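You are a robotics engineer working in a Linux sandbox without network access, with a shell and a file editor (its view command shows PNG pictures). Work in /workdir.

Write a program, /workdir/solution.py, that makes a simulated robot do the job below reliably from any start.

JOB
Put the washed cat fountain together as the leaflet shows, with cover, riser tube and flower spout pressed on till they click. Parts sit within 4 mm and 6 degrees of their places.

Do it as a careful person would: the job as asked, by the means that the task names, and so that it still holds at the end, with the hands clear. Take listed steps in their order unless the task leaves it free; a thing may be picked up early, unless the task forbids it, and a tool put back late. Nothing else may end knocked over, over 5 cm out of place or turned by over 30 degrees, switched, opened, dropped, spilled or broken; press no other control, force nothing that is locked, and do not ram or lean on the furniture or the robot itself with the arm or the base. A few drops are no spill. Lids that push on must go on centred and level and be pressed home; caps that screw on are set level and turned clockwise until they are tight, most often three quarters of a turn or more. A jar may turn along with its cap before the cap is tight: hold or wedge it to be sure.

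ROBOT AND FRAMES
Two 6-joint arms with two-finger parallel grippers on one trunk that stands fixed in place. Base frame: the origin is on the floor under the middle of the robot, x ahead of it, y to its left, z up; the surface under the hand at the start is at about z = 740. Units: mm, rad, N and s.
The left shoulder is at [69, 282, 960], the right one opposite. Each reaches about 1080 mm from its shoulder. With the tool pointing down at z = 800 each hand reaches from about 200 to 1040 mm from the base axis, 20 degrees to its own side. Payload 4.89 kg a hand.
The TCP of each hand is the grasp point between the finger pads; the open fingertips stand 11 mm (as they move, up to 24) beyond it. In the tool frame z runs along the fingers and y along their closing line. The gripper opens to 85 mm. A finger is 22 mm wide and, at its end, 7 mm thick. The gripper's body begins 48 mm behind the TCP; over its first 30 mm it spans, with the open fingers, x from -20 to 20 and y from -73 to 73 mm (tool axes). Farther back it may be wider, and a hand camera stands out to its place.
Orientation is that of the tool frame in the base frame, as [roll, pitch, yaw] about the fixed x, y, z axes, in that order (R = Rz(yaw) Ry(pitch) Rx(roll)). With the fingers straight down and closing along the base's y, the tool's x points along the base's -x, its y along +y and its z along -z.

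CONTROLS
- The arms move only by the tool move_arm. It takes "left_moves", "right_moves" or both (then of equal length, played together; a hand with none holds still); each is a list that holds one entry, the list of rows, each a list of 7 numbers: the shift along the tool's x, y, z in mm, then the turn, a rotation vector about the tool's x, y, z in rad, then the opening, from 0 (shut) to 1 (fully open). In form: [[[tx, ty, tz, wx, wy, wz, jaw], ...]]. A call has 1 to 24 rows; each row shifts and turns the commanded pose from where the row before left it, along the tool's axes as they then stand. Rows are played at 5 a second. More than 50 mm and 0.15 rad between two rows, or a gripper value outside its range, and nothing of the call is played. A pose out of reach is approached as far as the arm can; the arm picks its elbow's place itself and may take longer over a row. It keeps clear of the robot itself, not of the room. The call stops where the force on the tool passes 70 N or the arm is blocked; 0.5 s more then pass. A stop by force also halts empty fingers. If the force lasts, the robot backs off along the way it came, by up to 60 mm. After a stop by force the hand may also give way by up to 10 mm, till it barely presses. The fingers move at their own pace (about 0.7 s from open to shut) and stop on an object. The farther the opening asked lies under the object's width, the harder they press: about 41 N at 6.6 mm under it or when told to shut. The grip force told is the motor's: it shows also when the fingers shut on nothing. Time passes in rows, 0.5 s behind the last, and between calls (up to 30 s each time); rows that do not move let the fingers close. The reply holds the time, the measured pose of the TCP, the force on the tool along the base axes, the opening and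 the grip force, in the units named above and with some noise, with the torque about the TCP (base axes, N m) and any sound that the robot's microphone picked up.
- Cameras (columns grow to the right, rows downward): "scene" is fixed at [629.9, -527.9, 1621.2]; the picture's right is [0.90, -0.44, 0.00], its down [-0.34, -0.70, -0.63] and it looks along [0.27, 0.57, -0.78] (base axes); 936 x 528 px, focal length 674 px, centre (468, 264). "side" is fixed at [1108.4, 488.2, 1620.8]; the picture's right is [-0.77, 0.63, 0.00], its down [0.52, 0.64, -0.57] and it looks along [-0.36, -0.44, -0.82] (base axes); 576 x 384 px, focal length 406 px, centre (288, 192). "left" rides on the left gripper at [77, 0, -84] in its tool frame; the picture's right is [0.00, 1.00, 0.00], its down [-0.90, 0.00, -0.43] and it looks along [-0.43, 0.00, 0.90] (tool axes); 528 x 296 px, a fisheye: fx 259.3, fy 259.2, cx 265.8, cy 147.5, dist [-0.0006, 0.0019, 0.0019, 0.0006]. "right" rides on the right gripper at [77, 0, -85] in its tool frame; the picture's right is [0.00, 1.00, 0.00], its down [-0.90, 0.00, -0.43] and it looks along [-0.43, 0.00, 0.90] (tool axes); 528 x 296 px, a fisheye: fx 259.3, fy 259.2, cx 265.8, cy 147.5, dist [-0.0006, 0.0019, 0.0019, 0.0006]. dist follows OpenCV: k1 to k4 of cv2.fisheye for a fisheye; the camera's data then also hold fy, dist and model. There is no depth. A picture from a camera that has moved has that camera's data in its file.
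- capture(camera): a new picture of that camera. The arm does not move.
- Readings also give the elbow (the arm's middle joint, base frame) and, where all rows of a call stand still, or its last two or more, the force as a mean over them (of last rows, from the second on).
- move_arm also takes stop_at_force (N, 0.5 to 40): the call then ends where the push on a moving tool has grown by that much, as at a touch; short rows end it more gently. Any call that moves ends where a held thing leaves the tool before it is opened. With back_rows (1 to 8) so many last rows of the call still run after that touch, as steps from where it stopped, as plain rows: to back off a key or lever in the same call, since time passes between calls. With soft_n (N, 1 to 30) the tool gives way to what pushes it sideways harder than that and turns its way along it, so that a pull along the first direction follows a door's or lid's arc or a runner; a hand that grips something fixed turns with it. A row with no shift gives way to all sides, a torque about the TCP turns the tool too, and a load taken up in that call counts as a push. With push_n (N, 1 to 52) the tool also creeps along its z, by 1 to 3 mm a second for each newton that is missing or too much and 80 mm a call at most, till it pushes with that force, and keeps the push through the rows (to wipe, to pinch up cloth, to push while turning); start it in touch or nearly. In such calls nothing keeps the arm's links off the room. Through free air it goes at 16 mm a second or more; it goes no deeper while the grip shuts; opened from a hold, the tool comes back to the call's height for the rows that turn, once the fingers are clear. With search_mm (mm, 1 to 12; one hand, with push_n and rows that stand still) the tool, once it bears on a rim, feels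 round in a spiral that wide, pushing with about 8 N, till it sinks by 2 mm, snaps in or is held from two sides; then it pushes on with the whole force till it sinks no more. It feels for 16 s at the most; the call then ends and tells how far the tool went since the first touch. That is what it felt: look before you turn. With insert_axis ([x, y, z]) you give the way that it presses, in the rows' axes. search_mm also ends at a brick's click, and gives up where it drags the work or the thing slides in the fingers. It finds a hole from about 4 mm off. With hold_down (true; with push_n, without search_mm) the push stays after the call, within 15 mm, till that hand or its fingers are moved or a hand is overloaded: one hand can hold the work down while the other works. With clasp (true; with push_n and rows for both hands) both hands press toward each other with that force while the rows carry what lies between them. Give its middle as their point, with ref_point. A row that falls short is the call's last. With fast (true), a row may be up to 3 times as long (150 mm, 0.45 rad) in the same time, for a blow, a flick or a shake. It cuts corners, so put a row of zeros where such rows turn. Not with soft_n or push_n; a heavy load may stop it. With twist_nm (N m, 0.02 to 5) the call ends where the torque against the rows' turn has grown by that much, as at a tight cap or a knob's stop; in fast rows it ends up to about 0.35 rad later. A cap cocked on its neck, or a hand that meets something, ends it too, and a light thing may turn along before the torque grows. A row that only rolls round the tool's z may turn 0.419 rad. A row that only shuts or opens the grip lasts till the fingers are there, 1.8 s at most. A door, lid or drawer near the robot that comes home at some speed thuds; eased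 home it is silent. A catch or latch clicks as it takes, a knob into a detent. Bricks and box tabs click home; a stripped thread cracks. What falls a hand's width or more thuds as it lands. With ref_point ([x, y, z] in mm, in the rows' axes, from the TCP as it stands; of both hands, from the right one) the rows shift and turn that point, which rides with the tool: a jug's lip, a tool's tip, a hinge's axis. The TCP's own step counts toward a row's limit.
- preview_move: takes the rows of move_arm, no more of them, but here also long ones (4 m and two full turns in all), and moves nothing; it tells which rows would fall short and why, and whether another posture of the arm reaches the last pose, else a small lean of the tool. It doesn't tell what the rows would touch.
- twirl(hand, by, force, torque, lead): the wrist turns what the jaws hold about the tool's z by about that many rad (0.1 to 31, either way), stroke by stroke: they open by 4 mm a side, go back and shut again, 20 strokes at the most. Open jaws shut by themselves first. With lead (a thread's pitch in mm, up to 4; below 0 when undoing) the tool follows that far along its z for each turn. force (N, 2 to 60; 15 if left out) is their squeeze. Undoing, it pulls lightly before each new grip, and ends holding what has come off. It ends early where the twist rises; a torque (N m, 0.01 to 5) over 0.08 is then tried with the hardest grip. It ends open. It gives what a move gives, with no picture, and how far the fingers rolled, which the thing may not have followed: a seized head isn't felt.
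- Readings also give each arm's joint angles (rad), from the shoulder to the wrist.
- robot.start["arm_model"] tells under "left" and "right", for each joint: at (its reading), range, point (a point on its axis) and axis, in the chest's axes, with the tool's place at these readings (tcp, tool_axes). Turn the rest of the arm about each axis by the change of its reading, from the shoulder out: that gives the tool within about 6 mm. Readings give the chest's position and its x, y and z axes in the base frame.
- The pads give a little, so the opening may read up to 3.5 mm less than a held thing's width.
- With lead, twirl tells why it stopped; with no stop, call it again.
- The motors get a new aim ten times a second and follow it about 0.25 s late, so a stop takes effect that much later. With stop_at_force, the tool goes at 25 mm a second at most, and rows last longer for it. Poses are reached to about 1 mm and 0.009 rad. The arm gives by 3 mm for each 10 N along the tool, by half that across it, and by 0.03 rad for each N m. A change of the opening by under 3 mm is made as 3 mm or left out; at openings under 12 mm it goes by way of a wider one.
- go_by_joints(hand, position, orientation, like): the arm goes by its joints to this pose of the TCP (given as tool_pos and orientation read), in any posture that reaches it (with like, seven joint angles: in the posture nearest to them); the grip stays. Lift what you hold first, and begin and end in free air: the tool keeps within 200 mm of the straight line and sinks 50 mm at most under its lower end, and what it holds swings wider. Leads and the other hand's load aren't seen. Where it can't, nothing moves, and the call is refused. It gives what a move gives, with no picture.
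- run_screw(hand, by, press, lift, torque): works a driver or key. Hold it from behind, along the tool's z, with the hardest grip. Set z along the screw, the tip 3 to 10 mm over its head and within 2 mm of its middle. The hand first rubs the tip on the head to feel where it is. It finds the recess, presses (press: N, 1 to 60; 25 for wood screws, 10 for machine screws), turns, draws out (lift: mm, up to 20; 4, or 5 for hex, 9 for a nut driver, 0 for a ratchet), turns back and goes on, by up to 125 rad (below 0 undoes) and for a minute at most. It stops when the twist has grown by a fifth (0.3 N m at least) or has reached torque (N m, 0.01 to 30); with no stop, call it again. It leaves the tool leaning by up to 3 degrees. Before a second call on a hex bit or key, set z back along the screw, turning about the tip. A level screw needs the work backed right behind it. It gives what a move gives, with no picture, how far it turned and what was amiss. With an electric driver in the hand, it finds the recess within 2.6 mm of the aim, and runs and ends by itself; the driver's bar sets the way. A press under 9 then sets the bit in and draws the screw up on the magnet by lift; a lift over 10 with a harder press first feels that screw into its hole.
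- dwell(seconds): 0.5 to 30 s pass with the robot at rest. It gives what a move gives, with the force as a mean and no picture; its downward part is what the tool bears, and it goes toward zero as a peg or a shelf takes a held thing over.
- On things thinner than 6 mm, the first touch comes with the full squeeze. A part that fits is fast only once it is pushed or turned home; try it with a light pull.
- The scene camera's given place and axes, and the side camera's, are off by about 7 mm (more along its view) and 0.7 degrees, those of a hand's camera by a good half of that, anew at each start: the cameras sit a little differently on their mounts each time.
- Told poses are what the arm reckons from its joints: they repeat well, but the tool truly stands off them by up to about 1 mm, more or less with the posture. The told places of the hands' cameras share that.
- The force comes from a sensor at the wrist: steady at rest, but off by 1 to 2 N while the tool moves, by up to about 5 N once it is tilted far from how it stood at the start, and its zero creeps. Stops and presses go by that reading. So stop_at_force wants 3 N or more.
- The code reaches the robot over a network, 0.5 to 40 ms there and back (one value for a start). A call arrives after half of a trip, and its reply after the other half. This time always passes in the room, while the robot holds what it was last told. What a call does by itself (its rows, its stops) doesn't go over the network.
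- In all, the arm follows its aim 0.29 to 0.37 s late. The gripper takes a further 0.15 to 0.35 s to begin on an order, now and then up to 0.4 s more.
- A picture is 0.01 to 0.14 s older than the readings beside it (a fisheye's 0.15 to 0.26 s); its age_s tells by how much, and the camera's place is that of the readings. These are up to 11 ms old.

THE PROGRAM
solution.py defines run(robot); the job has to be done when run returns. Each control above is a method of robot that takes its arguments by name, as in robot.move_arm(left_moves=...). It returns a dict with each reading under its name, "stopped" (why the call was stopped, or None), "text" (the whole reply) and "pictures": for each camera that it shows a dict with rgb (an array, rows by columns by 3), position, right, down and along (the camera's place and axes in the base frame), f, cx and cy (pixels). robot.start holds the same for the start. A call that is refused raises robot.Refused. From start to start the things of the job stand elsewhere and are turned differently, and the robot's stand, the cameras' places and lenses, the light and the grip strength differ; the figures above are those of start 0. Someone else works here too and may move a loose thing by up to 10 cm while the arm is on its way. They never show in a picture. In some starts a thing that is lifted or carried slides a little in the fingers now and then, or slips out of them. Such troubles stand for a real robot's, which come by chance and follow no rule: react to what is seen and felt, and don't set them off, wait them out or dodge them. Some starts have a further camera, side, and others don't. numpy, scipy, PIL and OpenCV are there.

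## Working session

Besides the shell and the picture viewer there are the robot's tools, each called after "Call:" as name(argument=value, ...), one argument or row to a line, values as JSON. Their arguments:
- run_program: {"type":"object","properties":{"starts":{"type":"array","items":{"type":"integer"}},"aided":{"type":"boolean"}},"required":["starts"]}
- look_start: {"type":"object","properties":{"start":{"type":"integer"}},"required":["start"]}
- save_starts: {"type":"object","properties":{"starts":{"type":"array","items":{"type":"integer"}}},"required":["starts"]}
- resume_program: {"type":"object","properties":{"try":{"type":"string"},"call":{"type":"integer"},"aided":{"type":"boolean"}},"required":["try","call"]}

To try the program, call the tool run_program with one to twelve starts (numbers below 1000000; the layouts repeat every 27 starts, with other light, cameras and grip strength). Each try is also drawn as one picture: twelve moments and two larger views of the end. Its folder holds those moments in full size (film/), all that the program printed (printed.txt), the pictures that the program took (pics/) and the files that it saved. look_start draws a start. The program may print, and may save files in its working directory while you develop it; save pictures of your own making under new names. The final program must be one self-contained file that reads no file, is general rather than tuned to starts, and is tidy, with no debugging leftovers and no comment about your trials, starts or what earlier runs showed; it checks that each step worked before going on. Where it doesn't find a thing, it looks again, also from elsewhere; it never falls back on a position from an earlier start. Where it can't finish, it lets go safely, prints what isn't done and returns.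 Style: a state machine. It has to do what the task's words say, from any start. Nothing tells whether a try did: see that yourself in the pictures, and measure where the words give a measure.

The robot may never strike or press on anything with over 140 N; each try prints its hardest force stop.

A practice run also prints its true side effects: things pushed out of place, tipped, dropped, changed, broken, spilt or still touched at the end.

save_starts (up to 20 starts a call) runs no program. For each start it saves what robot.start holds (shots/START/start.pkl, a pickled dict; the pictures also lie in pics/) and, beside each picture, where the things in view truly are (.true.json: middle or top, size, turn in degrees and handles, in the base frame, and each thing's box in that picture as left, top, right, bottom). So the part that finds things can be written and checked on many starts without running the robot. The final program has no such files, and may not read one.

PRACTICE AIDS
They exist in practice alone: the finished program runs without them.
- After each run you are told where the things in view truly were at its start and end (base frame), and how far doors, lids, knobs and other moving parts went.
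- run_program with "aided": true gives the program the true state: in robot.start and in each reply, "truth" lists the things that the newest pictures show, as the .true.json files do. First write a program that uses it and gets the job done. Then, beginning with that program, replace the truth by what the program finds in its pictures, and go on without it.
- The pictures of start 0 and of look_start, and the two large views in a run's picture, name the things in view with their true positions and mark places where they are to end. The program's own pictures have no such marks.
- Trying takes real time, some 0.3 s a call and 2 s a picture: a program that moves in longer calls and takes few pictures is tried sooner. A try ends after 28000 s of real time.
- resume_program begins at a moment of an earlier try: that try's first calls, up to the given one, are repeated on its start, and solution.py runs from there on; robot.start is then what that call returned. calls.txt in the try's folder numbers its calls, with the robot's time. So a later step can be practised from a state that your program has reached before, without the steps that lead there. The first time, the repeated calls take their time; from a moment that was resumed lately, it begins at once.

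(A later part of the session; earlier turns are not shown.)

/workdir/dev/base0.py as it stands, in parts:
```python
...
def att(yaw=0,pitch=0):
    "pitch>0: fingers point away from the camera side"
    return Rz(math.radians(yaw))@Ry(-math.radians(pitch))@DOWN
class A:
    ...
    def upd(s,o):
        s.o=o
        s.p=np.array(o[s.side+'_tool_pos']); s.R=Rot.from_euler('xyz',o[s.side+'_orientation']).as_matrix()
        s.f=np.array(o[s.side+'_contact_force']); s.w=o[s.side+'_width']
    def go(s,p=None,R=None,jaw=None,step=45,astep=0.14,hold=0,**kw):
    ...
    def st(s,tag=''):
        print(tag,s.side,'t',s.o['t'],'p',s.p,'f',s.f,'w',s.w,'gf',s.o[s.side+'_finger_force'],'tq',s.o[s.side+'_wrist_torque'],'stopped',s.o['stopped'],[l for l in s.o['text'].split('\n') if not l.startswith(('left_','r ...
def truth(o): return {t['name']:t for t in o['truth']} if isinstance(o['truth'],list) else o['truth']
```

```bash
cd /workdir; ls runs/005_start0 runs/005_start0/pics; cat runs/005_start0/printed.txt | cut -c1-200 | head -20; cat runs/005_start0/calls.txt | head; cat > dev/mont.py <<'E'
import sys, cv2, numpy as np
# usage: mont.py out cols scale files...
out,cols,sc=sys.argv[1],int(sys.argv[2]),float(sys.argv[3]); fs=sys.argv[4:]
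ims=[]
for f in fs:
    i=cv2.imread(f); i=cv2.resize(i,None,fx=sc,fy=sc,interpolation=cv2.INTER_CUBIC if sc>1 else cv2.INTER_AREA)
    cv2.putText(i,f.split('/')[-1][:-4],(3,14),0,0.5,(0,0,255),1); ims.append(i)
h=max(i.shape[0] for i in ims); w=max(i.shape[1] for i in ims)
rows=-(-len(ims)//cols); M=np.zeros((rows*h,cols*w,3),np.uint8)
for k,i in enumerate(ims): M[k//cols*h:k//cols*h+i.shape[0],k%cols*w:k%cols*w+i.shape[1]]=i
cv2.imwrite(out,M)
E
python3 dev/mont.py v/m.png 3 1.2 $(ls runs/005_start0/pics/*left.png)
```

```text
runs/005_start0:
calls.txt
film
film.png
pics
printed.txt
solution.py

runs/005_start0/pics:
000_left.json
000_left.png
000_right.json
000_right.png
000_scene.json
000_scene.png
000_side.json
000_side.png
004_left.json
004_left.png
007_left.json
007_left.png
012_left.json
012_left.png
014_left.json
014_left.png
019_left.json
019_left.png
022_left.json
022_left.png
027_left.json
027_left.png
029_left.json
029_left.png
034_left.json
034_left.png
038_left.json
038_left.png
fountain pump left t 4.1 p [715.1 227.7 835.1] f [-0.2  0.2  0.3] w 85.1 gf 0.0 tq [-0.03, -0.04, 0.0] stopped None ["left joints allow a turn about the tool's z of: [3.142, -2.967]"]
0.7883124351501465 taken dict_keys(['stopped', 'text', 'taken', 'truth', 'pictures'])
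fountain pump left t 7.4 p [695.2 228.5 801.6] f [-0.2  0.  -0.4] w 85.1 gf 0.0 tq [-0.02, -0.04, 0.02] stopped None ["left joints allow a turn about the tool's z of: [4.712, -1.396]"]
pump impeller left t 13.3 p [773.3 376.9 834.6] f [ 0.3  0.7 -0.3] w 85.1 gf 0.1 tq [-0.12, 0.03, 0.02] stopped None ["left joints allow a turn about the tool's z of: [2.793, -3.142]"]
0.8413331508636475 taken dict_keys(['stopped', 'text', 'taken', 'truth', 'pictures'])
pump impeller left t 14.4 p [753.9 376.5 801.2] f [-0.1  0.3  0.9] w 85.1 gf 0.1 tq [-0.05, -0.02, 0.01] stopped None ["left joints allow a turn about the tool's z of: [2.793, -3.142]"]
riser tube left t 20.6 p [772.5 190.7 835.6] f [0.8 0.3 0.2] w 85.1 gf 0.1 tq [-0.05, 0.11, 0.02] stopped None ["left joints allow a turn about the tool's z of: [3.142, -2.793]"]
0.6782975196838379 taken dict_keys(['stopped', 'text', 'taken', 'truth', 'pictures'])
riser tube left t 23.9 p [753.2 190.5 787.6] f [-0.8  0.2  0.2] w 85.1 gf 0.0 tq [-0.04, -0.14, 0.01] stopped None ["left joints allow a turn about the tool's z of: [4.712, -1.222]"]
impeller cover left t 29.6 p [895.3 213.4 835.4] f [-0.5  0.3 -1.1] w 85.1 gf 0.2 tq [-0.06, -0.08, 0.01] stopped None ["left joints allow a turn about the tool's z of: [3.142, -2.967]"]
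0.9515142440795898 taken dict_keys(['stopped', 'text', 'taken', 'truth', 'pictures'])
impeller cover left t 30.7 p [875.3 214.5 797. ] f [-0.5 -0.3  0.6] w 85.1 gf 0.0 tq [0.03, -0.08, 0.02] stopped None ["left joints allow a turn about the tool's z of: [3.142, -2.967]"]
fountain basin left t 35.0 p [756.9  46.  834.7] f [ 0.2 -0.2  0.3] w 85.1 gf 0.1 tq [0.01, 0.04, 0.0] stopped None ["left joints allow a turn about the tool's z of: [3.316, -2.618]"]
0.9487826824188232 taken dict_keys(['stopped', 'text', 'taken', 'truth', 'pictures'])
[{'name': 'fountain basin', 'centre': [737.0, 46.0, 779.0], 'size': [172.0, 172.0, 58.0], 'yaw': -94.0, 'tilt': 0, 'foot_top_z': [750.0, 808.0]}, {'name': 'fountain pump', 'centre': [695.0, 228.0, 764
 left t 39.3 p [849.5  59.3 949.4] f [ 1.5  0.5 -0.6] w 85.1 gf 0.1 tq [-0.09, 0.09, -0.02] stopped None ["left joints allow a turn about the tool's z of: [3.142, -2.793]"]
{'stopped': None, 'text': 'left hand would fall short: row 1 (row 1: joint 3 at its end (1 is at the shoulder); short by 97.0 mm and 0.0 rad; no clear posture reaches the last pose from here)', 'left 
1 1.5 s move_arm
2 2.8 s move_arm
3 4.1 s move_arm
4 4.1 s capture
5 7.4 s move_arm
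6 7.4 s capture
7 10.5 s move_arm
8 12.0 s move_arm
9 13.3 s move_arm
10 13.3 s capture
```

View /workdir/v/m.png

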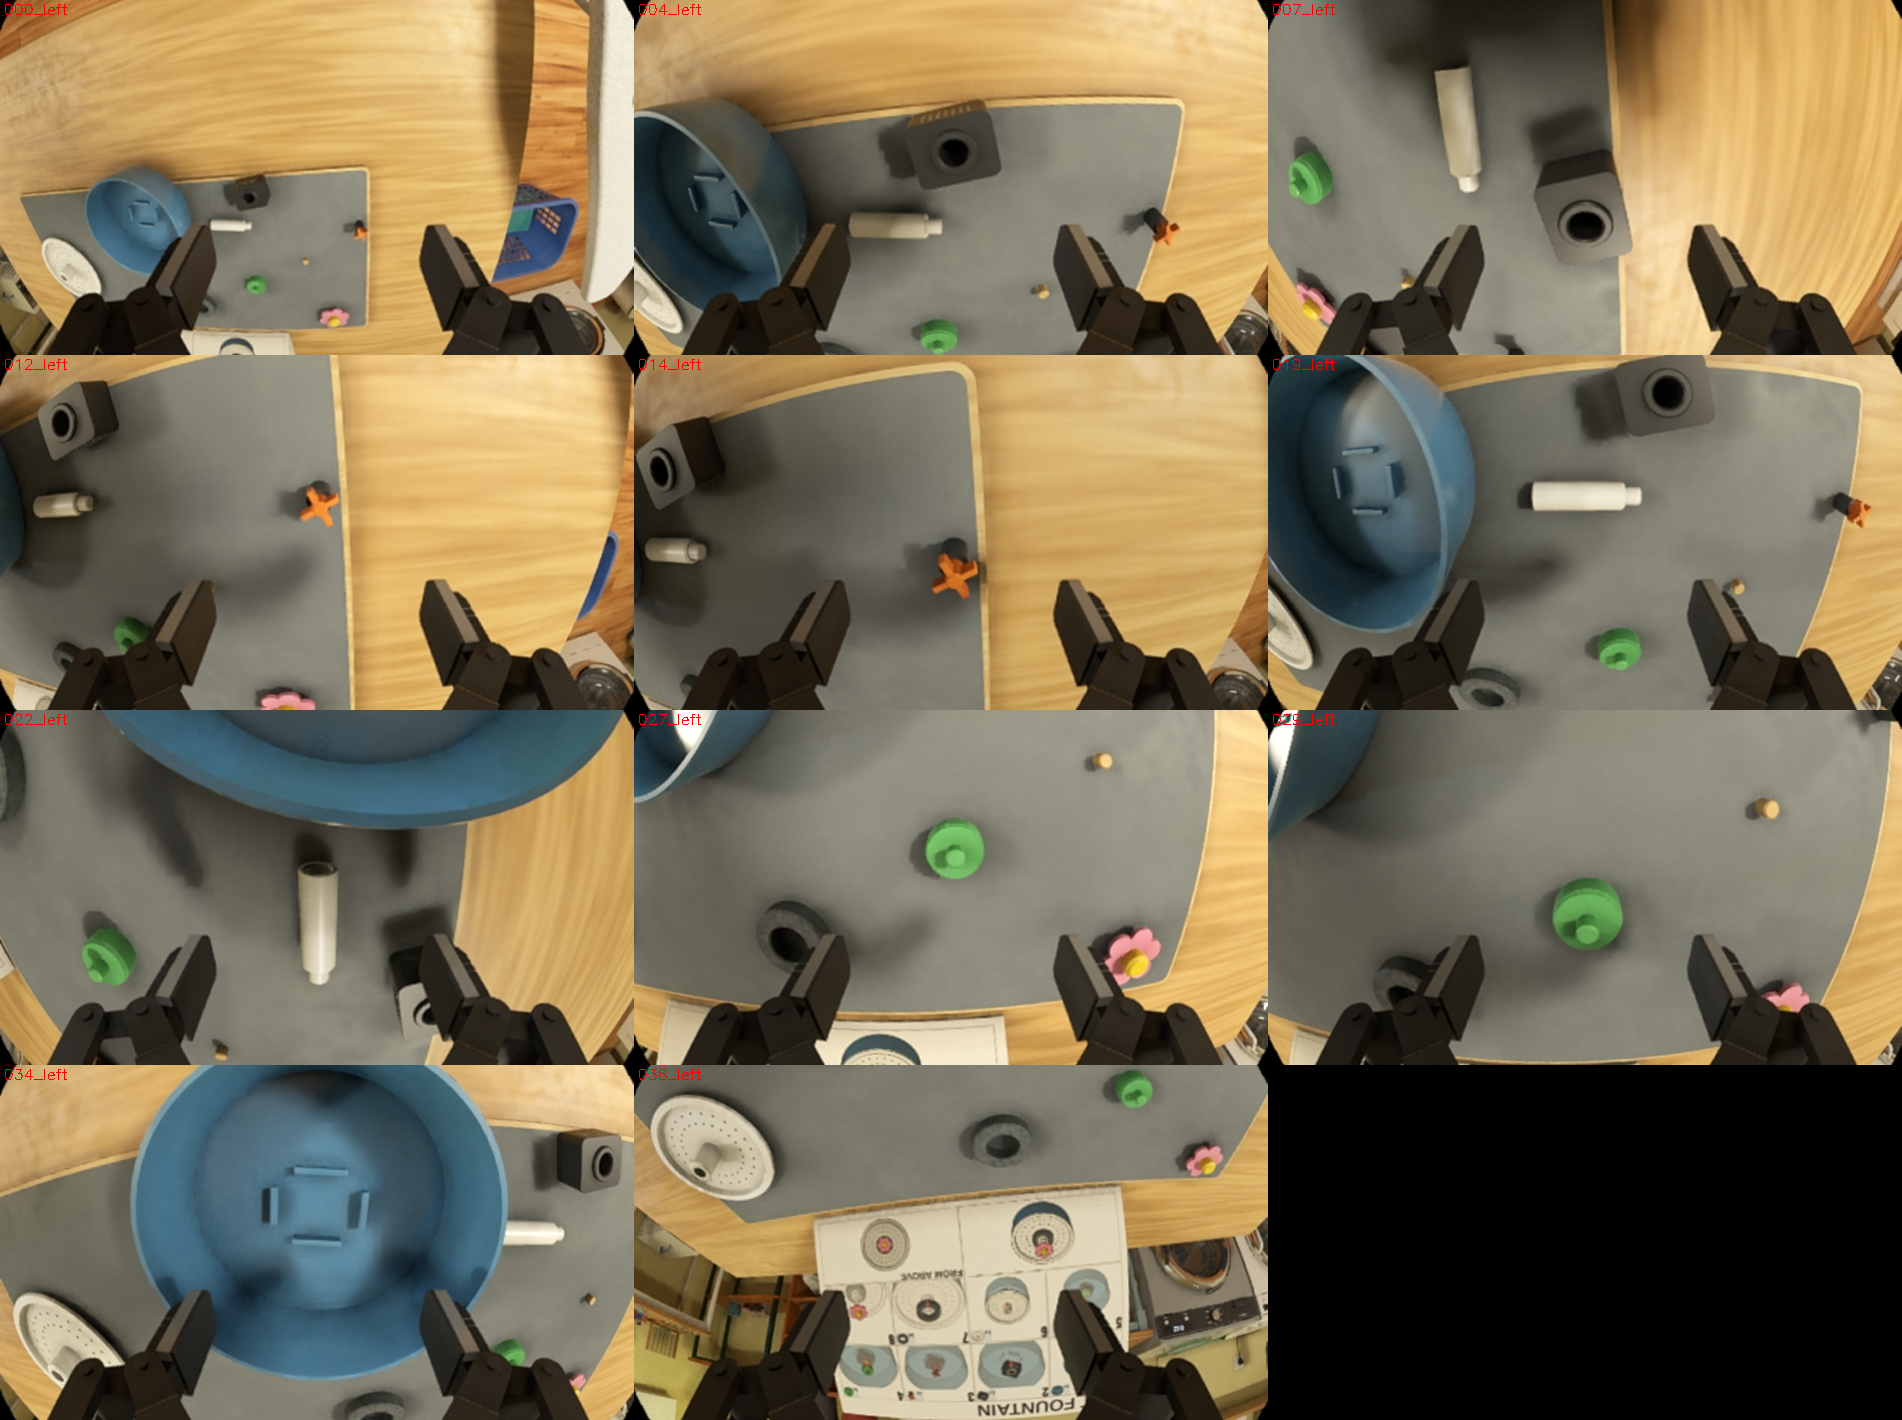

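```bash
cd /workdir; cat dev/base0.py > solution.py; cat >> solution.py <<'E'
def frame(z,x):
    z=np.array(z,float);z/=np.linalg.norm(z);x=np.array(x,float);x-=z*(x@z);x/=np.linalg.norm(x)
    return np.c_[x,np.cross(z,x),z]
def run(robot):
    T=truth(robot.start)
    L=A(robot,'left'); Rr=A(robot,'right')
    # leaflet
    L.go([850,200,950],att(-5,38))
    for y,x,z in ((200,1075,935),(110,1060,935),(30,1040,920)):
        L.go([x,y,z],att(-5,42),hold=2); L.st('leaf'); robot.capture(camera='left')
    L.go([800,200,950],att())
    # right camera looks toward +y, lying above the hand
    Rv=frame([0,1,0.25],[0,0,1])
    P=np.array([600,120,1000.])
    cam=P+[0,-105,0]
    Rr.go([600,-100,950],att(0,0)@np.eye(3))
    Rr.go([600,-100,950],att(90,0))
    Rv=att(90,80)
    tcp=cam-Rv@np.array([77,0,-85.])
    print(tcp)
    Rr.go(tcp+[0,-50,0],Rv);Rr.st()
    for n,zg,yaw,op in (('impeller cover',765,0,.7),('pump impeller',770,30,.6),('fountain pump',767,14-90,.8),('riser tube',765,94,.5),('flower spout',772,0,1),('carbon filter ring',765,-20,1)):
        c=np.array(T[n]['centre']); pit=0 if n!='carbon filter ring' else 10
        L.go([c[0],c[1],900],att(yaw,pit),jaw=op)
        L.go([c[0],c[1],zg+4],att(yaw,pit),hold=2); L.st(n)
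        robot.capture(camera='left')
        L.go([c[0],c[1],zg+4],att(yaw,pit),jaw=0,hold=5); L.st(n)
        robot.capture(camera='left')
        L.go([c[0],c[1],950],att(yaw,pit),hold=3); L.st(n)
        robot.capture(camera='left')
        L.go(P+[0,60,0],att(-90,0))
        Rr.go(tcp,Rv)
        L.go(P+[0,0,20],att(-90,0),hold=2);robot.capture(camera='right')
        L.go(P,att(-90,45),hold=2);robot.capture(camera='right')
        L.go(P,att(-90,85),hold=2);robot.capture(camera='right');L.st()
        Rr.go(tcp+[0,-50,0],Rv)
        L.go(P+[0,60,0],att(-90,0))
        L.go([c[0],c[1],950],att(yaw,pit))
        L.go([c[0],c[1],zg+4.5],att(yaw,pit))
        L.go(jaw=op,hold=4)
        L.go([c[0],c[1],900],att(yaw,pit))
E
```

```text
(no output)
```

Call:
run_program(
  starts=[0],
  aided=true,
)

```text
start 0: the program ran to its end; ended at 196 s after 137 calls; force stops 0; side effects: none; picture: runs/006_start0/film.png
truly, at the start (base frame, mm): fountain basin middle [737.0, 46.0, 779.0], turned -94.0 degrees; fountain pump middle [695.0, 228.0, 764.0], turned 104.0 degrees; pump impeller middle [754.0, 377.0, 765.0], turned 30.0 degrees; drinking dish middle [898.0, -222.0, 767.0], turned 18.0 degrees; carbon filter ring middle [940.0, 98.0, 758.0], turned -138.0 degrees; impeller cover middle [875.0, 214.0, 762.0], turned -51.0 degrees; riser tube middle [753.0, 191.0, 758.0], turned 94.0 degrees; flower spout middle [956.0, 346.0, 763.0], turned 49.0 degrees
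truly, at the end (base frame, mm): fountain basin middle [737.0, 46.0, 779.0], turned -94.0 degrees; fountain pump middle [694.0, 230.0, 764.0], turned 104.0 degrees; pump impeller middle [812.0, 343.0, 758.0], turned -121.0 degrees; drinking dish middle [898.0, -222.0, 767.0], turned 18.0 degrees; carbon filter ring middle [941.0, 97.0, 758.0], turned -132.0 degrees; impeller cover middle [874.0, 213.0, 762.0], turned -48.0 degrees; riser tube middle [753.0, 191.0, 758.0], turned -176.0 degrees; flower spout middle [956.0, 345.0, 763.0], turned 47.0 degrees; drying board middle [861.0, 51.0, 749.0], turned -85.0 degrees; cat fountain leaflet middle [1144.0, 56.0, 873.0], turned -85.0 degrees

riser tube left t 114.0 p [753.5 191.1 771.2] f [ 0.5 -0.5  4.8] w 43.1 gf 0.2 tq [0.06, 0.1, 0.02] stopped None ["left joints allow a turn about the tool's z of: [4.712, -1.222]"]
riser tube left t 116.0 p [753.6 190.7 773.5] f [-1.9  1.3 13.5] w 16.0 gf 41.1 tq [-0.1, 0.23, 0.04] stopped None ["left joints allow a turn about the tool's z of: [4.712, -1.222]"]
riser tube left t 118.1 p [752.2 191.2 943.3] f [-0.2  0.5 -0.5] w 15.6 gf 41.0 tq [-0.09, -0.04, 0.0] stopped None ["left joints allow a turn about the tool's z of: [4.712, -1.222]"]
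 left t 124.7 p [687.7 188.8 967.9] f [ 0.3 -0.1 -0.2] w 15.6 gf 41.0 tq [0.0, 0.02, 0.01] stopped None ['left hand out of reach, approached as far as the arm can: row 1 (row 1: joint 6 at its end (1 is at the shoulder); short by 7.0 mm and 0.122 rad)', "left joints allow a turn about the tool's z of: [6.109, 0.0]"]
flower spout left t 139.6 p [956.1 345.9 775.8] f [ 0.4 -0.4 -0.6] w 85.1 gf 0.0 tq [0.03, 0.04, 0.02] stopped None ["left joints allow a turn about the tool's z of: [2.967, -2.967]"]
flower spout left t 141.6 p [955.8 346.2 775.9] f [-0.2 -0.1 -0.6] w 50.7 gf 40.8 tq [0.01, -0.04, 0.03] stopped None ["left joints allow a turn about the tool's z of: [2.967, -2.967]"]
flower spout left t 143.1 p [955.5 346.1 930.5] f [-0.1 -0.2 -0.7] w 50.7 gf 40.3 tq [0.01, -0.01, 0.01] stopped None ['left hand out of reach, approached as far as the arm can: row 4 (row 4: joint 3 at its end (1 is at the shoulder); short by 19.0 mm and 0.0 rad)', "left joints allow a turn about the tool's z of: [2.967, -3.142]"]
 left t 153.6 p [ 600.5  120.7 1000.3] f [ 1.1  0.1 -1.4] w 50.7 gf 40.4 tq [-0.17, 0.04, -0.14] stopped None ["left joints allow a turn about the tool's z of: [0.524, -5.585]"]
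carbon filter ring left t 169.4 p [940.4  98.1 769.9] f [0.6 0.  0. ] w 85.1 gf 0.1 tq [-0.02, 0.07, 0.01] stopped None ["left joints allow a turn about the tool's z of: [2.793, -3.142]"]
carbon filter ring left t 172.0 p [939.7  97.1 770.2] f [-0.3 -0.5  2.9] w 58.0 gf 40.4 tq [0.03, -0.01, -0.01] stopped None ["left joints allow a turn about the tool's z of: [2.793, -3.142]"]
carbon filter ring left t 174.1 p [939.1  98.6 948.4] f [ 0.2  0.7 -1. ] w 58.0 gf 40.5 tq [-0.12, 0.0, -0.01] stopped None ["left joints allow a turn about the tool's z of: [2.793, -3.142]"]
 left t 183.9 p [ 599.7  119.6 1000.3] f [ 1.9 -0.5 -1.6] w 58.0 gf 40.0 tq [-0.19, 0.05, -0.25] stopped None ["left joints allow a turn about the tool's z of: [0.524, -5.585]"]
```

```bash
cd /workdir; cut -c1-130 runs/006_start0/printed.txt | head -24; python3 dev/mont.py v/m.png 3 1.15 $(ls runs/006_start0/pics/*right.png | tail -n +2);  python3 dev/mont.py v/m2.png 2 1.8 $(ls runs/006_start0/pics/*left.png | tail -n +2 | head -3)
```

```text
leaf left t 4.4 p [1075.9  199.8  934.2] f [ 1.2 -1.1 -0.3] w 85.1 gf 0.0 tq [0.1, 0.03, 0.13] stopped None ["left joints allow a 
leaf left t 6.2 p [1059.5  110.1  935. ] f [ 2.   0.  -0.6] w 85.1 gf 0.1 tq [-0.02, 0.1, 0.01] stopped None ["left joints allow a
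leaf left t 7.8 p [1038.2   30.3  920.1] f [ 2.  -0.3  0.1] w 85.1 gf 0.0 tq [0.02, 0.16, 0.03] stopped None ["left joints allow a
[ 600.          112.07956869 1061.07010188]
 right t 17.1 p [ 599.3   61.8 1061.7] f [ 0.3 -0.1  1.2] w 85.1 gf 0.0 tq [-0.18, 0.01, 0.04] stopped None ["right joints allow a
impeller cover left t 20.1 p [875.1 213.6 769.3] f [0.6 0.1 0.3] w 59.3 gf 0.2 tq [-0.04, 0.08, 0.01] stopped None ["left joints a
impeller cover left t 22.0 p [875.7 214.  772.5] f [-2.5  0.1  8.3] w 31.9 gf 40.7 tq [-0.09, 0.08, -0.03] stopped None ["left joi
impeller cover left t 24.1 p [874.6 214.7 946.5] f [-0.4  0.2 -0.4] w 31.9 gf 40.5 tq [-0.05, -0.07, 0.0] stopped None ["left join
 left t 34.6 p [ 600.8  120.2 1000.6] f [ 1.1 -0.1 -0.4] w 31.9 gf 41.1 tq [-0.05, 0.05, -0.13] stopped None ["left joints allow a
pump impeller left t 50.5 p [754.2 377.2 773.4] f [-0.5  0.6 -0.3] w 51.7 gf 0.0 tq [-0.1, -0.09, 0.01] stopped None ["left joints
pump impeller left t 52.4 p [753.8 377.  774.1] f [ 0.2  0.6 -0.5] w 0.0 gf 32.6 tq [-0.1, 0.02, 0.01] stopped None ["left joints 
pump impeller left t 54.6 p [753.1 376.1 950.2] f [-0.3  0.2 -0.5] w 0.0 gf 33.1 tq [-0.06, -0.06, 0.01] stopped None ["left joint
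 left t 65.6 p [ 599.8  119.3 1000.6] f [ 1.7 -0.7 -0.8] w 0.0 gf 33.7 tq [-0.09, 0.04, -0.2] stopped None ["left joints allow a t
fountain pump left t 83.8 p [694.7 226.9 770.8] f [0.5 0.  0.1] w 68.4 gf 0.1 tq [-0.02, 0.06, 0.01] stopped None ["left joints al
fountain pump left t 85.7 p [694.7 228.2 772.3] f [-0.5 -0.4  2.5] w 35.9 gf 40.2 tq [0.01, -0.04, 0.02] stopped None ["left joint
fountain pump left t 87.8 p [695.1 228.  949.1] f [-0.3  0.3 -0.5] w 35.9 gf 39.7 tq [-0.07, -0.05, 0.01] stopped None ["left join
 left t 96.4 p [ 599.9  119.8 1000. ] f [ 1.7 -0.6 -1.5] w 35.9 gf 40.4 tq [-0.11, 0.05, -0.21] stopped None ["left joints allow a
riser tube left t 114.0 p [753.5 191.1 771.2] f [ 0.5 -0.5  4.8] w 43.1 gf 0.2 tq [0.06, 0.1, 0.02] stopped None ["left joints all
riser tube left t 116.0 p [753.6 190.7 773.5] f [-1.9  1.3 13.5] w 16.0 gf 41.1 tq [-0.1, 0.23, 0.04] stopped None ["left joints a
riser tube left t 118.1 p [752.2 191.2 943.3] f [-0.2  0.5 -0.5] w 15.6 gf 41.0 tq [-0.09, -0.04, 0.0] stopped None ["left joints 
 left t 124.7 p [687.7 188.8 967.9] f [ 0.3 -0.1 -0.2] w 15.6 gf 41.0 tq [0.0, 0.02, 0.01] stopped None ['left hand out of reach, 
flower spout left t 139.6 p [956.1 345.9 775.8] f [ 0.4 -0.4 -0.6] w 85.1 gf 0.0 tq [0.03, 0.04, 0.02] stopped None ["left joints 
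flower spout left t 141.6 p [955.8 346.2 775.9] f [-0.2 -0.1 -0.6] w 50.7 gf 40.8 tq [0.01, -0.04, 0.03] stopped None ["left joint
flower spout left t 143.1 p [955.5 346.1 930.5] f [-0.1 -0.2 -0.7] w 50.7 gf 40.3 tq [0.01, -0.01, 0.01] stopped None ['left hand 
```

View /workdir/v/m.png

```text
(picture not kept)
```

View /workdir/v/m2.png

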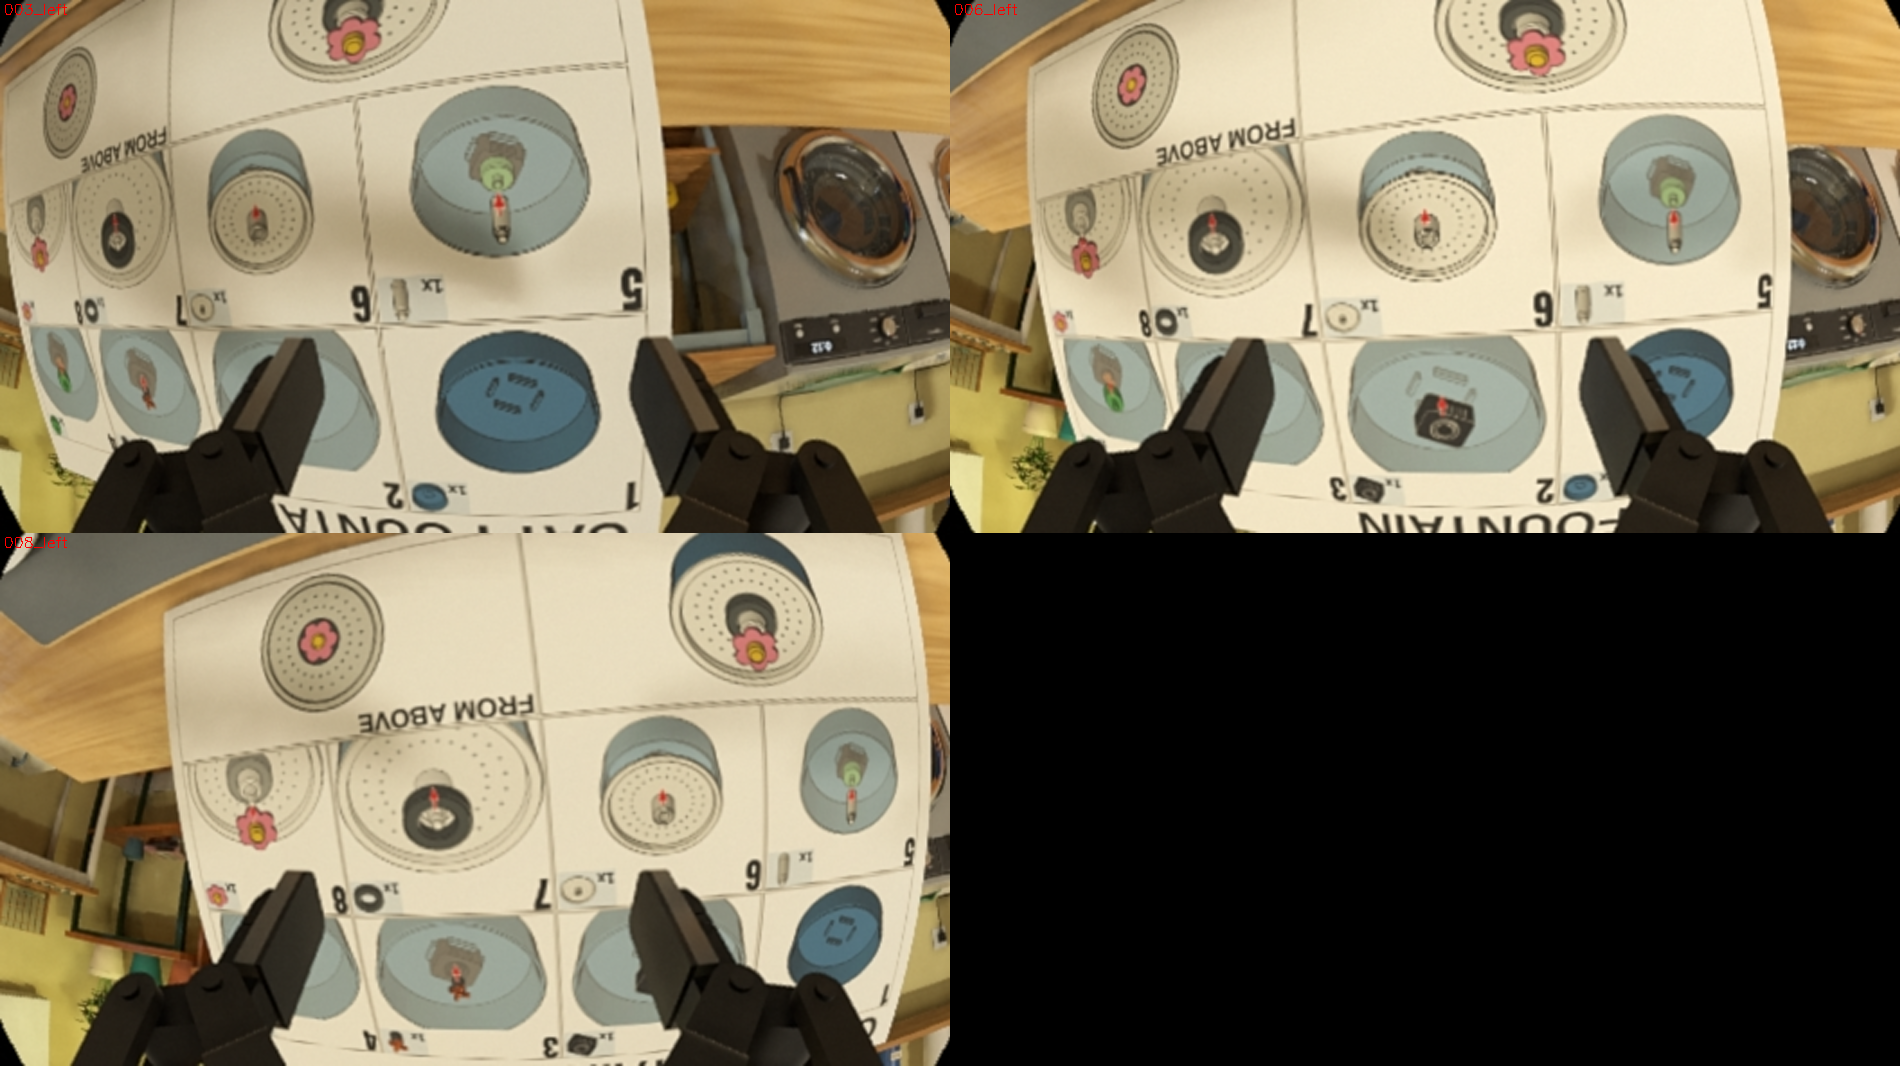

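```bash
cd /workdir; cat > dev/crop.py <<'E'
import sys, cv2, numpy as np
# usage: crop.py out cols scale x0 y0 x1 y1 files...
out,cols,sc=sys.argv[1],int(sys.argv[2]),float(sys.argv[3]); x0,y0,x1,y1=map(int,sys.argv[4:8]); fs=sys.argv[8:]
ims=[]
for f in fs:
    i=cv2.imread(f)[y0:y1,x0:x1]; i=(255*(i/255.)**0.7).astype(np.uint8); i=cv2.resize(i,None,fx=sc,fy=sc,interpolation=cv2.INTER_CUBIC if sc>1 else cv2.INTER_AREA)
    cv2.putText(i,f.split('/')[-1][:-4],(3,14),0,0.5,(0,0,255),1); ims.append(i)
h=max(i.shape[0] for i in ims); w=max(i.shape[1] for i in ims)
rows=-(-len(ims)//cols); M=np.zeros((rows*h,cols*w,3),np.uint8)
for k,i in enumerate(ims): M[k//cols*h:k//cols*h+i.shape[0],k%cols*w:k%cols*w+i.shape[1]]=i
cv2.imwrite(out,M)
E
python3 dev/crop.py v/m.png 6 1.5 166 110 366 296 $(ls runs/006_start0/pics/*left.png | tail -n +5)
```

```text
(no output)
```

View /workdir/v/m.png

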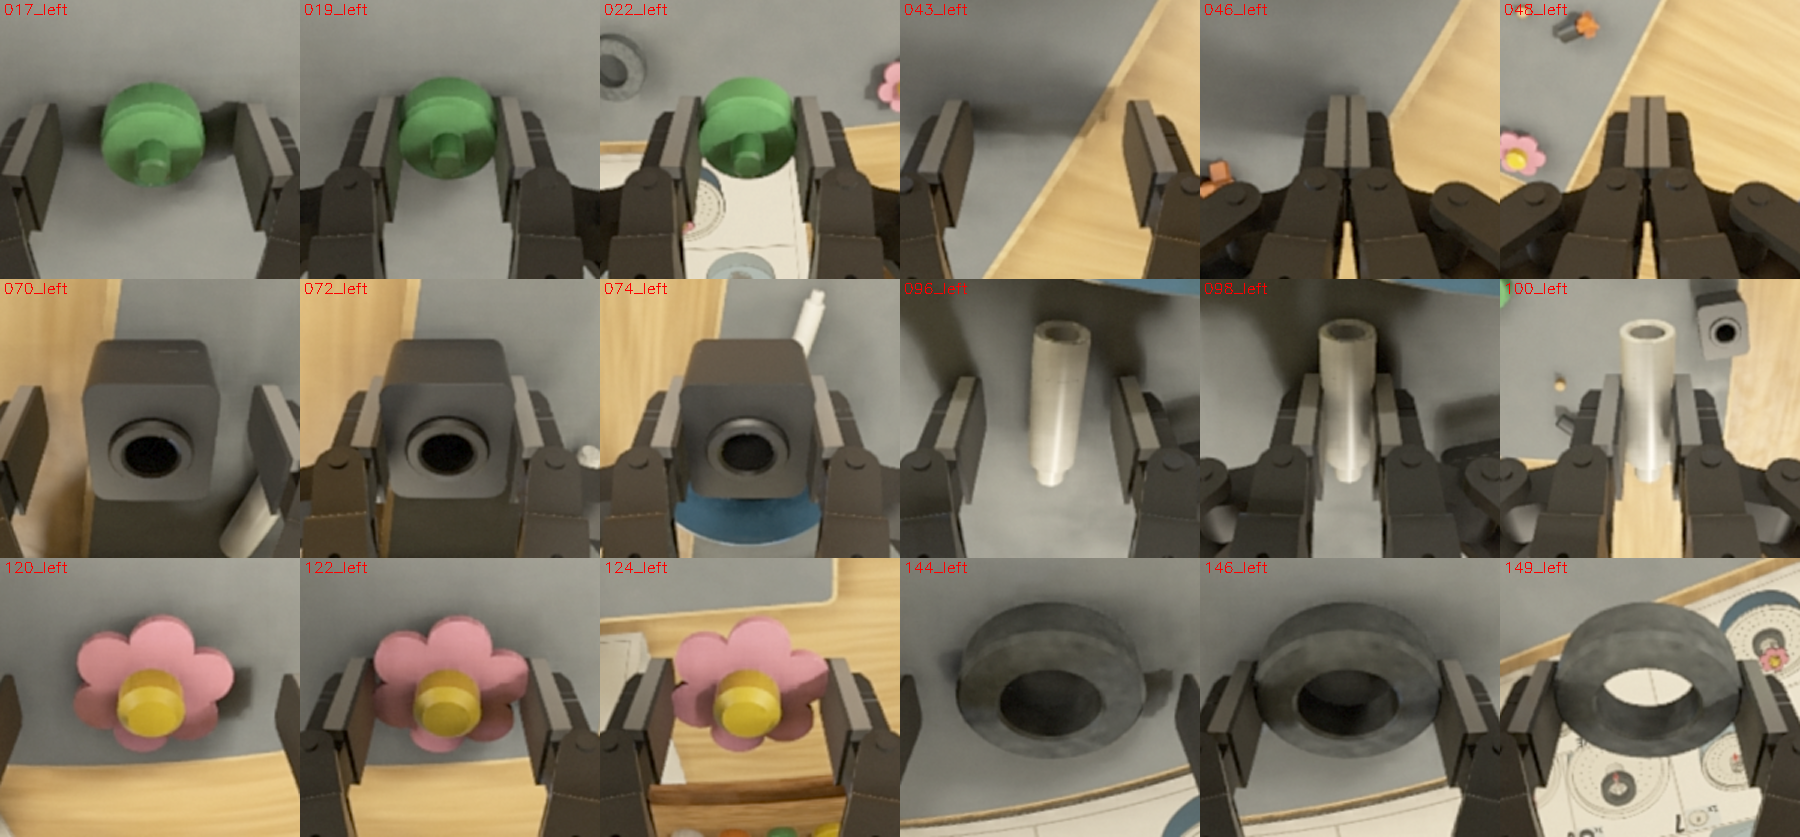

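```bash
cd /workdir
cat dev/base0.py > solution.py; cat >> solution.py <<'E'
def tip(w): return 24-13*(w/85)**2.2
def extra(o): return {k:v for k,v in o.items() if not k.startswith(('left','right','chest','t','pictures'))}
def run(robot):
    T=truth(robot.start)
    L=A(robot,'left'); Rr=A(robot,'right')
    L.go([700,200,900],att())
    print('p',L.p)
    for r in ([0,0,0],[0,0,0],[.3,0,0],[.3,0,0],[.3,0,0],[0,.3,0],[0,.3,0],[0,0,0],[-.9,-.6,0],[0,0,0]):
        o=robot.move_arm(left_moves=[[[*r,0,0,0,1]]]); print(r,o['left_tool_pos'],o['left_orientation'],o['t'])
    L.upd(o)
    B=np.array(T['fountain basin']['centre']); by=T['fountain basin']['yaw']
    def wrap(a,m): return (a+m/2)%m-m/2
    def job(H,n,tipz,w,yaw,pyaw,zfoot,push,pit=0,zc=880):
        o=robot.capture(camera='scene'); T.update(truth(o))
        c=np.array(T[n]['centre']); z0=T[n]['foot_top_z'][0]
        op=min(1,(w+22)/85)
        off=att(yaw,pit)[:,2]*-(tip(w)-(0 if pit==0 else 8))
        g=np.array([c[0],c[1],z0+tipz+(0 if pit==0 else 8)])
        H.go([*(g+off)[:2],zc],att(yaw,pit),jaw=op)
        H.go(g+off,att(yaw,pit),hold=1); robot.capture(camera=H.side)
        H.go(g+off,att(yaw,pit),jaw=0,hold=4); print(n,'grip',H.p,H.w,H.f)
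        H.go([*(g+off)[:2],zc],att(yaw,pit))
        off=att(pyaw,pit)[:,2]*-(tip(w)-(0 if pit==0 else 8))
        g=np.array([B[0],B[1],zfoot+tipz+(0 if pit==0 else 8)])+off
        H.go([g[0],g[1],max(zc,g[2]+70)],att(pyaw,pit))
        H.go(g+[0,0,55],att(pyaw,pit),hold=1); robot.capture(camera=H.side)
        o=H.go(g+[0,0,-10],att(pyaw,pit),step=4,stop_at_force=5); print(n,'touch foot z',round(H.p[2]-g[2]+zfoot,1),H.p-g,H.f,extra(o))
        robot.capture(camera=H.side)
        for F in push:
            o=robot.move_arm(**{H.side+'_moves':[[[0,0,0,0,0,0,0]]*8]},push_n=F,insert_axis=[float(v) for v in H.R.T@[0,0,-1]]); H.upd(o)
            print('  push',F,'foot z',round(H.p[2]-g[2]+zfoot,1),H.p-g,H.f,o['t'],extra(o))
        robot.capture(camera=H.side)
        H.go(jaw=min(1,(w+12)/85),hold=3)
        H.go(H.p+[0,0,60],hold=1); o=robot.capture(camera=H.side); print('  ',truth(o).get(n), truth(o)['fountain basin']['centre'])
        H.go([*H.p[:2],900])
    job(L,'fountain pump',12,36,wrap(T['fountain pump']['yaw'],180),wrap(by,180),753,[8])
    job(L,'pump impeller',21,17,wrap(T['pump impeller']['yaw']+45,90),0,760,[6])
    job(L,'impeller cover',5,32,-20,-20,779,[8,15,25,35,45],zc=850)
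    job(L,'riser tube',32,16,0,0,795,[8,15,25,35,45])
    L.go([600,350,950],att())
    job(Rr,'drinking dish',18,26,0,0,800,[8],zc=900)
    job(Rr,'carbon filter ring',3,58,15,15,808,[8],pit=22,zc=890)
    Rr.go([600,-350,950],att())
    job(L,'flower spout',8,50,wrap(T['flower spout']['yaw'],60),0,847,[8,15,25,35,45],zc=900)
    L.go([600,350,950],att())
E
```

```text
(no output)
```

Call:
run_program(
  starts=[1],
  aided=true,
)

```text
start 1: the program ran to its end; ended at 190 s after 145 calls; force stops 0; side effects: none; picture: runs/007_start1/film.png
truly, at the start (base frame, mm): fountain basin middle [728.0, -70.0, 779.0], turned -99.0 degrees; fountain pump middle [749.0, 158.0, 764.0], turned -80.0 degrees; pump impeller middle [790.0, 281.0, 765.0], turned -45.0 degrees; drinking dish middle [914.0, -278.0, 767.0], turned -92.0 degrees; carbon filter ring middle [979.0, -112.0, 758.0], turned -44.0 degrees; impeller cover middle [910.0, 102.0, 762.0], turned 103.0 degrees; riser tube middle [831.0, 246.0, 779.0], turned -88.0 degrees; flower spout middle [917.0, 331.0, 763.0], turned -105.0 degrees
truly, at the end (base frame, mm): fountain basin middle [728.0, -70.0, 779.0], turned -99.0 degrees; fountain pump middle [728.0, -71.0, 770.0], turned 81.0 degrees; pump impeller middle [728.0, -71.0, 779.0], turned -45.0 degrees; drinking dish middle [729.0, -71.0, 817.0], turned -89.0 degrees; carbon filter ring middle [729.0, -71.0, 811.0], turned -47.0 degrees; impeller cover middle [728.0, -71.0, 795.0], turned 102.0 degrees; riser tube middle [728.0, -71.0, 827.0], turned -83.0 degrees; flower spout middle [843.0, 285.0, 763.0], turned -105.0 degrees
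.74023904] [ 0.4 -1.1  7.6] 130.7 {'stopped': None}
   {'name': 'drinking dish', 'centre': [728.0, -70.0, 817.0], 'size': [172.0, 172.0, 35.0], 'yaw': -89.0, 'tilt': 0, 'foot_top_z': [800.0, 835.0]} [728.0, -71.0, 779.0]
carbon filter ring grip [ 974.7 -112.4  771.8] 58.1 [-2.4 -0.5  2.7]
STOPPED stopped in row 17 (right hand): the force on the tool changed by as much as was asked; the commanded pose now lies on the row's line, as far along as the tool got
carbon filter ring touch foot z 804.1 [ 0.66047283  0.60761566 -3.93582981] [-1.4 -0.3  0.9] {'stopped': "stopped in row 17 (right hand): the force on the tool changed by as much as was asked; the commanded pose now lies on the row's line, as far along as the tool got", 'stopped in row 17 (right hand)': "the force on the tool changed by as much as was asked; the commanded pose now lies on the row's line, as far along as the tool got"}
  push 8 foot z 804.1 [ 0.56047283  0.10761566 -3.93582981] [-2.2  0.   8.1] 150.7 {'stopped': None}
   {'name': 'carbon filter ring', 'centre': [728.0, -70.0, 811.0], 'size': [58.0, 58.0, 16.0], 'yaw': -45.0, 'tilt': 0, 'foot_top_z': [803.0, 819.0]} [728.0, -71.0, 779.0]
flower spout grip [917.6 331.1 778.2] 0.0 [1.  0.4 0.4]
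STOPPED stopped in row 15 (left hand): the force on the tool changed by as much as was asked; the commanded pose now lies on the row's line, as far along as the tool got
flower spout touch foot z 851.8 [ 0.7        -0.3         4.84534649] [0.9 0.4 1.3] {'stopped': "stopped in row 15 (left hand): the force on the tool changed by as much as was asked; the commanded pose now lies on the row's line, as far along as the tool got", 'stopped in row 15 (left hand)': "the force on the tool changed by as much as was asked; the commanded pose now lies on the row's line, as far along as the tool got"}
  push 8 foot z 851.7 [ 0.5        -0.4         4.74534649] [0.9 0.8 7.6] 172.7 {'stopped': None}
  push 15 foot z 851.6 [ 0.9        -1.2         4.64534649] [ 0.3  0.4 14.5] 174.9 {'stopped': None}
  push 25 foot z 851.5 [ 1.8        -1.4         4.54534649] [-0.4 -0.6 24.9] 177.1 {'stopped': None}
  push 35 foot z 851.3 [ 2.         -1.7         4.34534649] [-0.7 -0.2 34.8] 179.3 {'stopped': None}
  push 45 foot z 851.1 [ 2.4        -2.          4.14534649] [-0.7 -1.2 45.3] 181.5 {'stopped': None}
   {'name': 'flower spout', 'centre': [843.0, 285.0, 763.0], 'size': [52.0, 52.0, 26.0], 'yaw': -105.0, 'tilt': 0, 'foot_top_z': [750.0, 776.0]} [728.0, -70.0, 779.0]
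```

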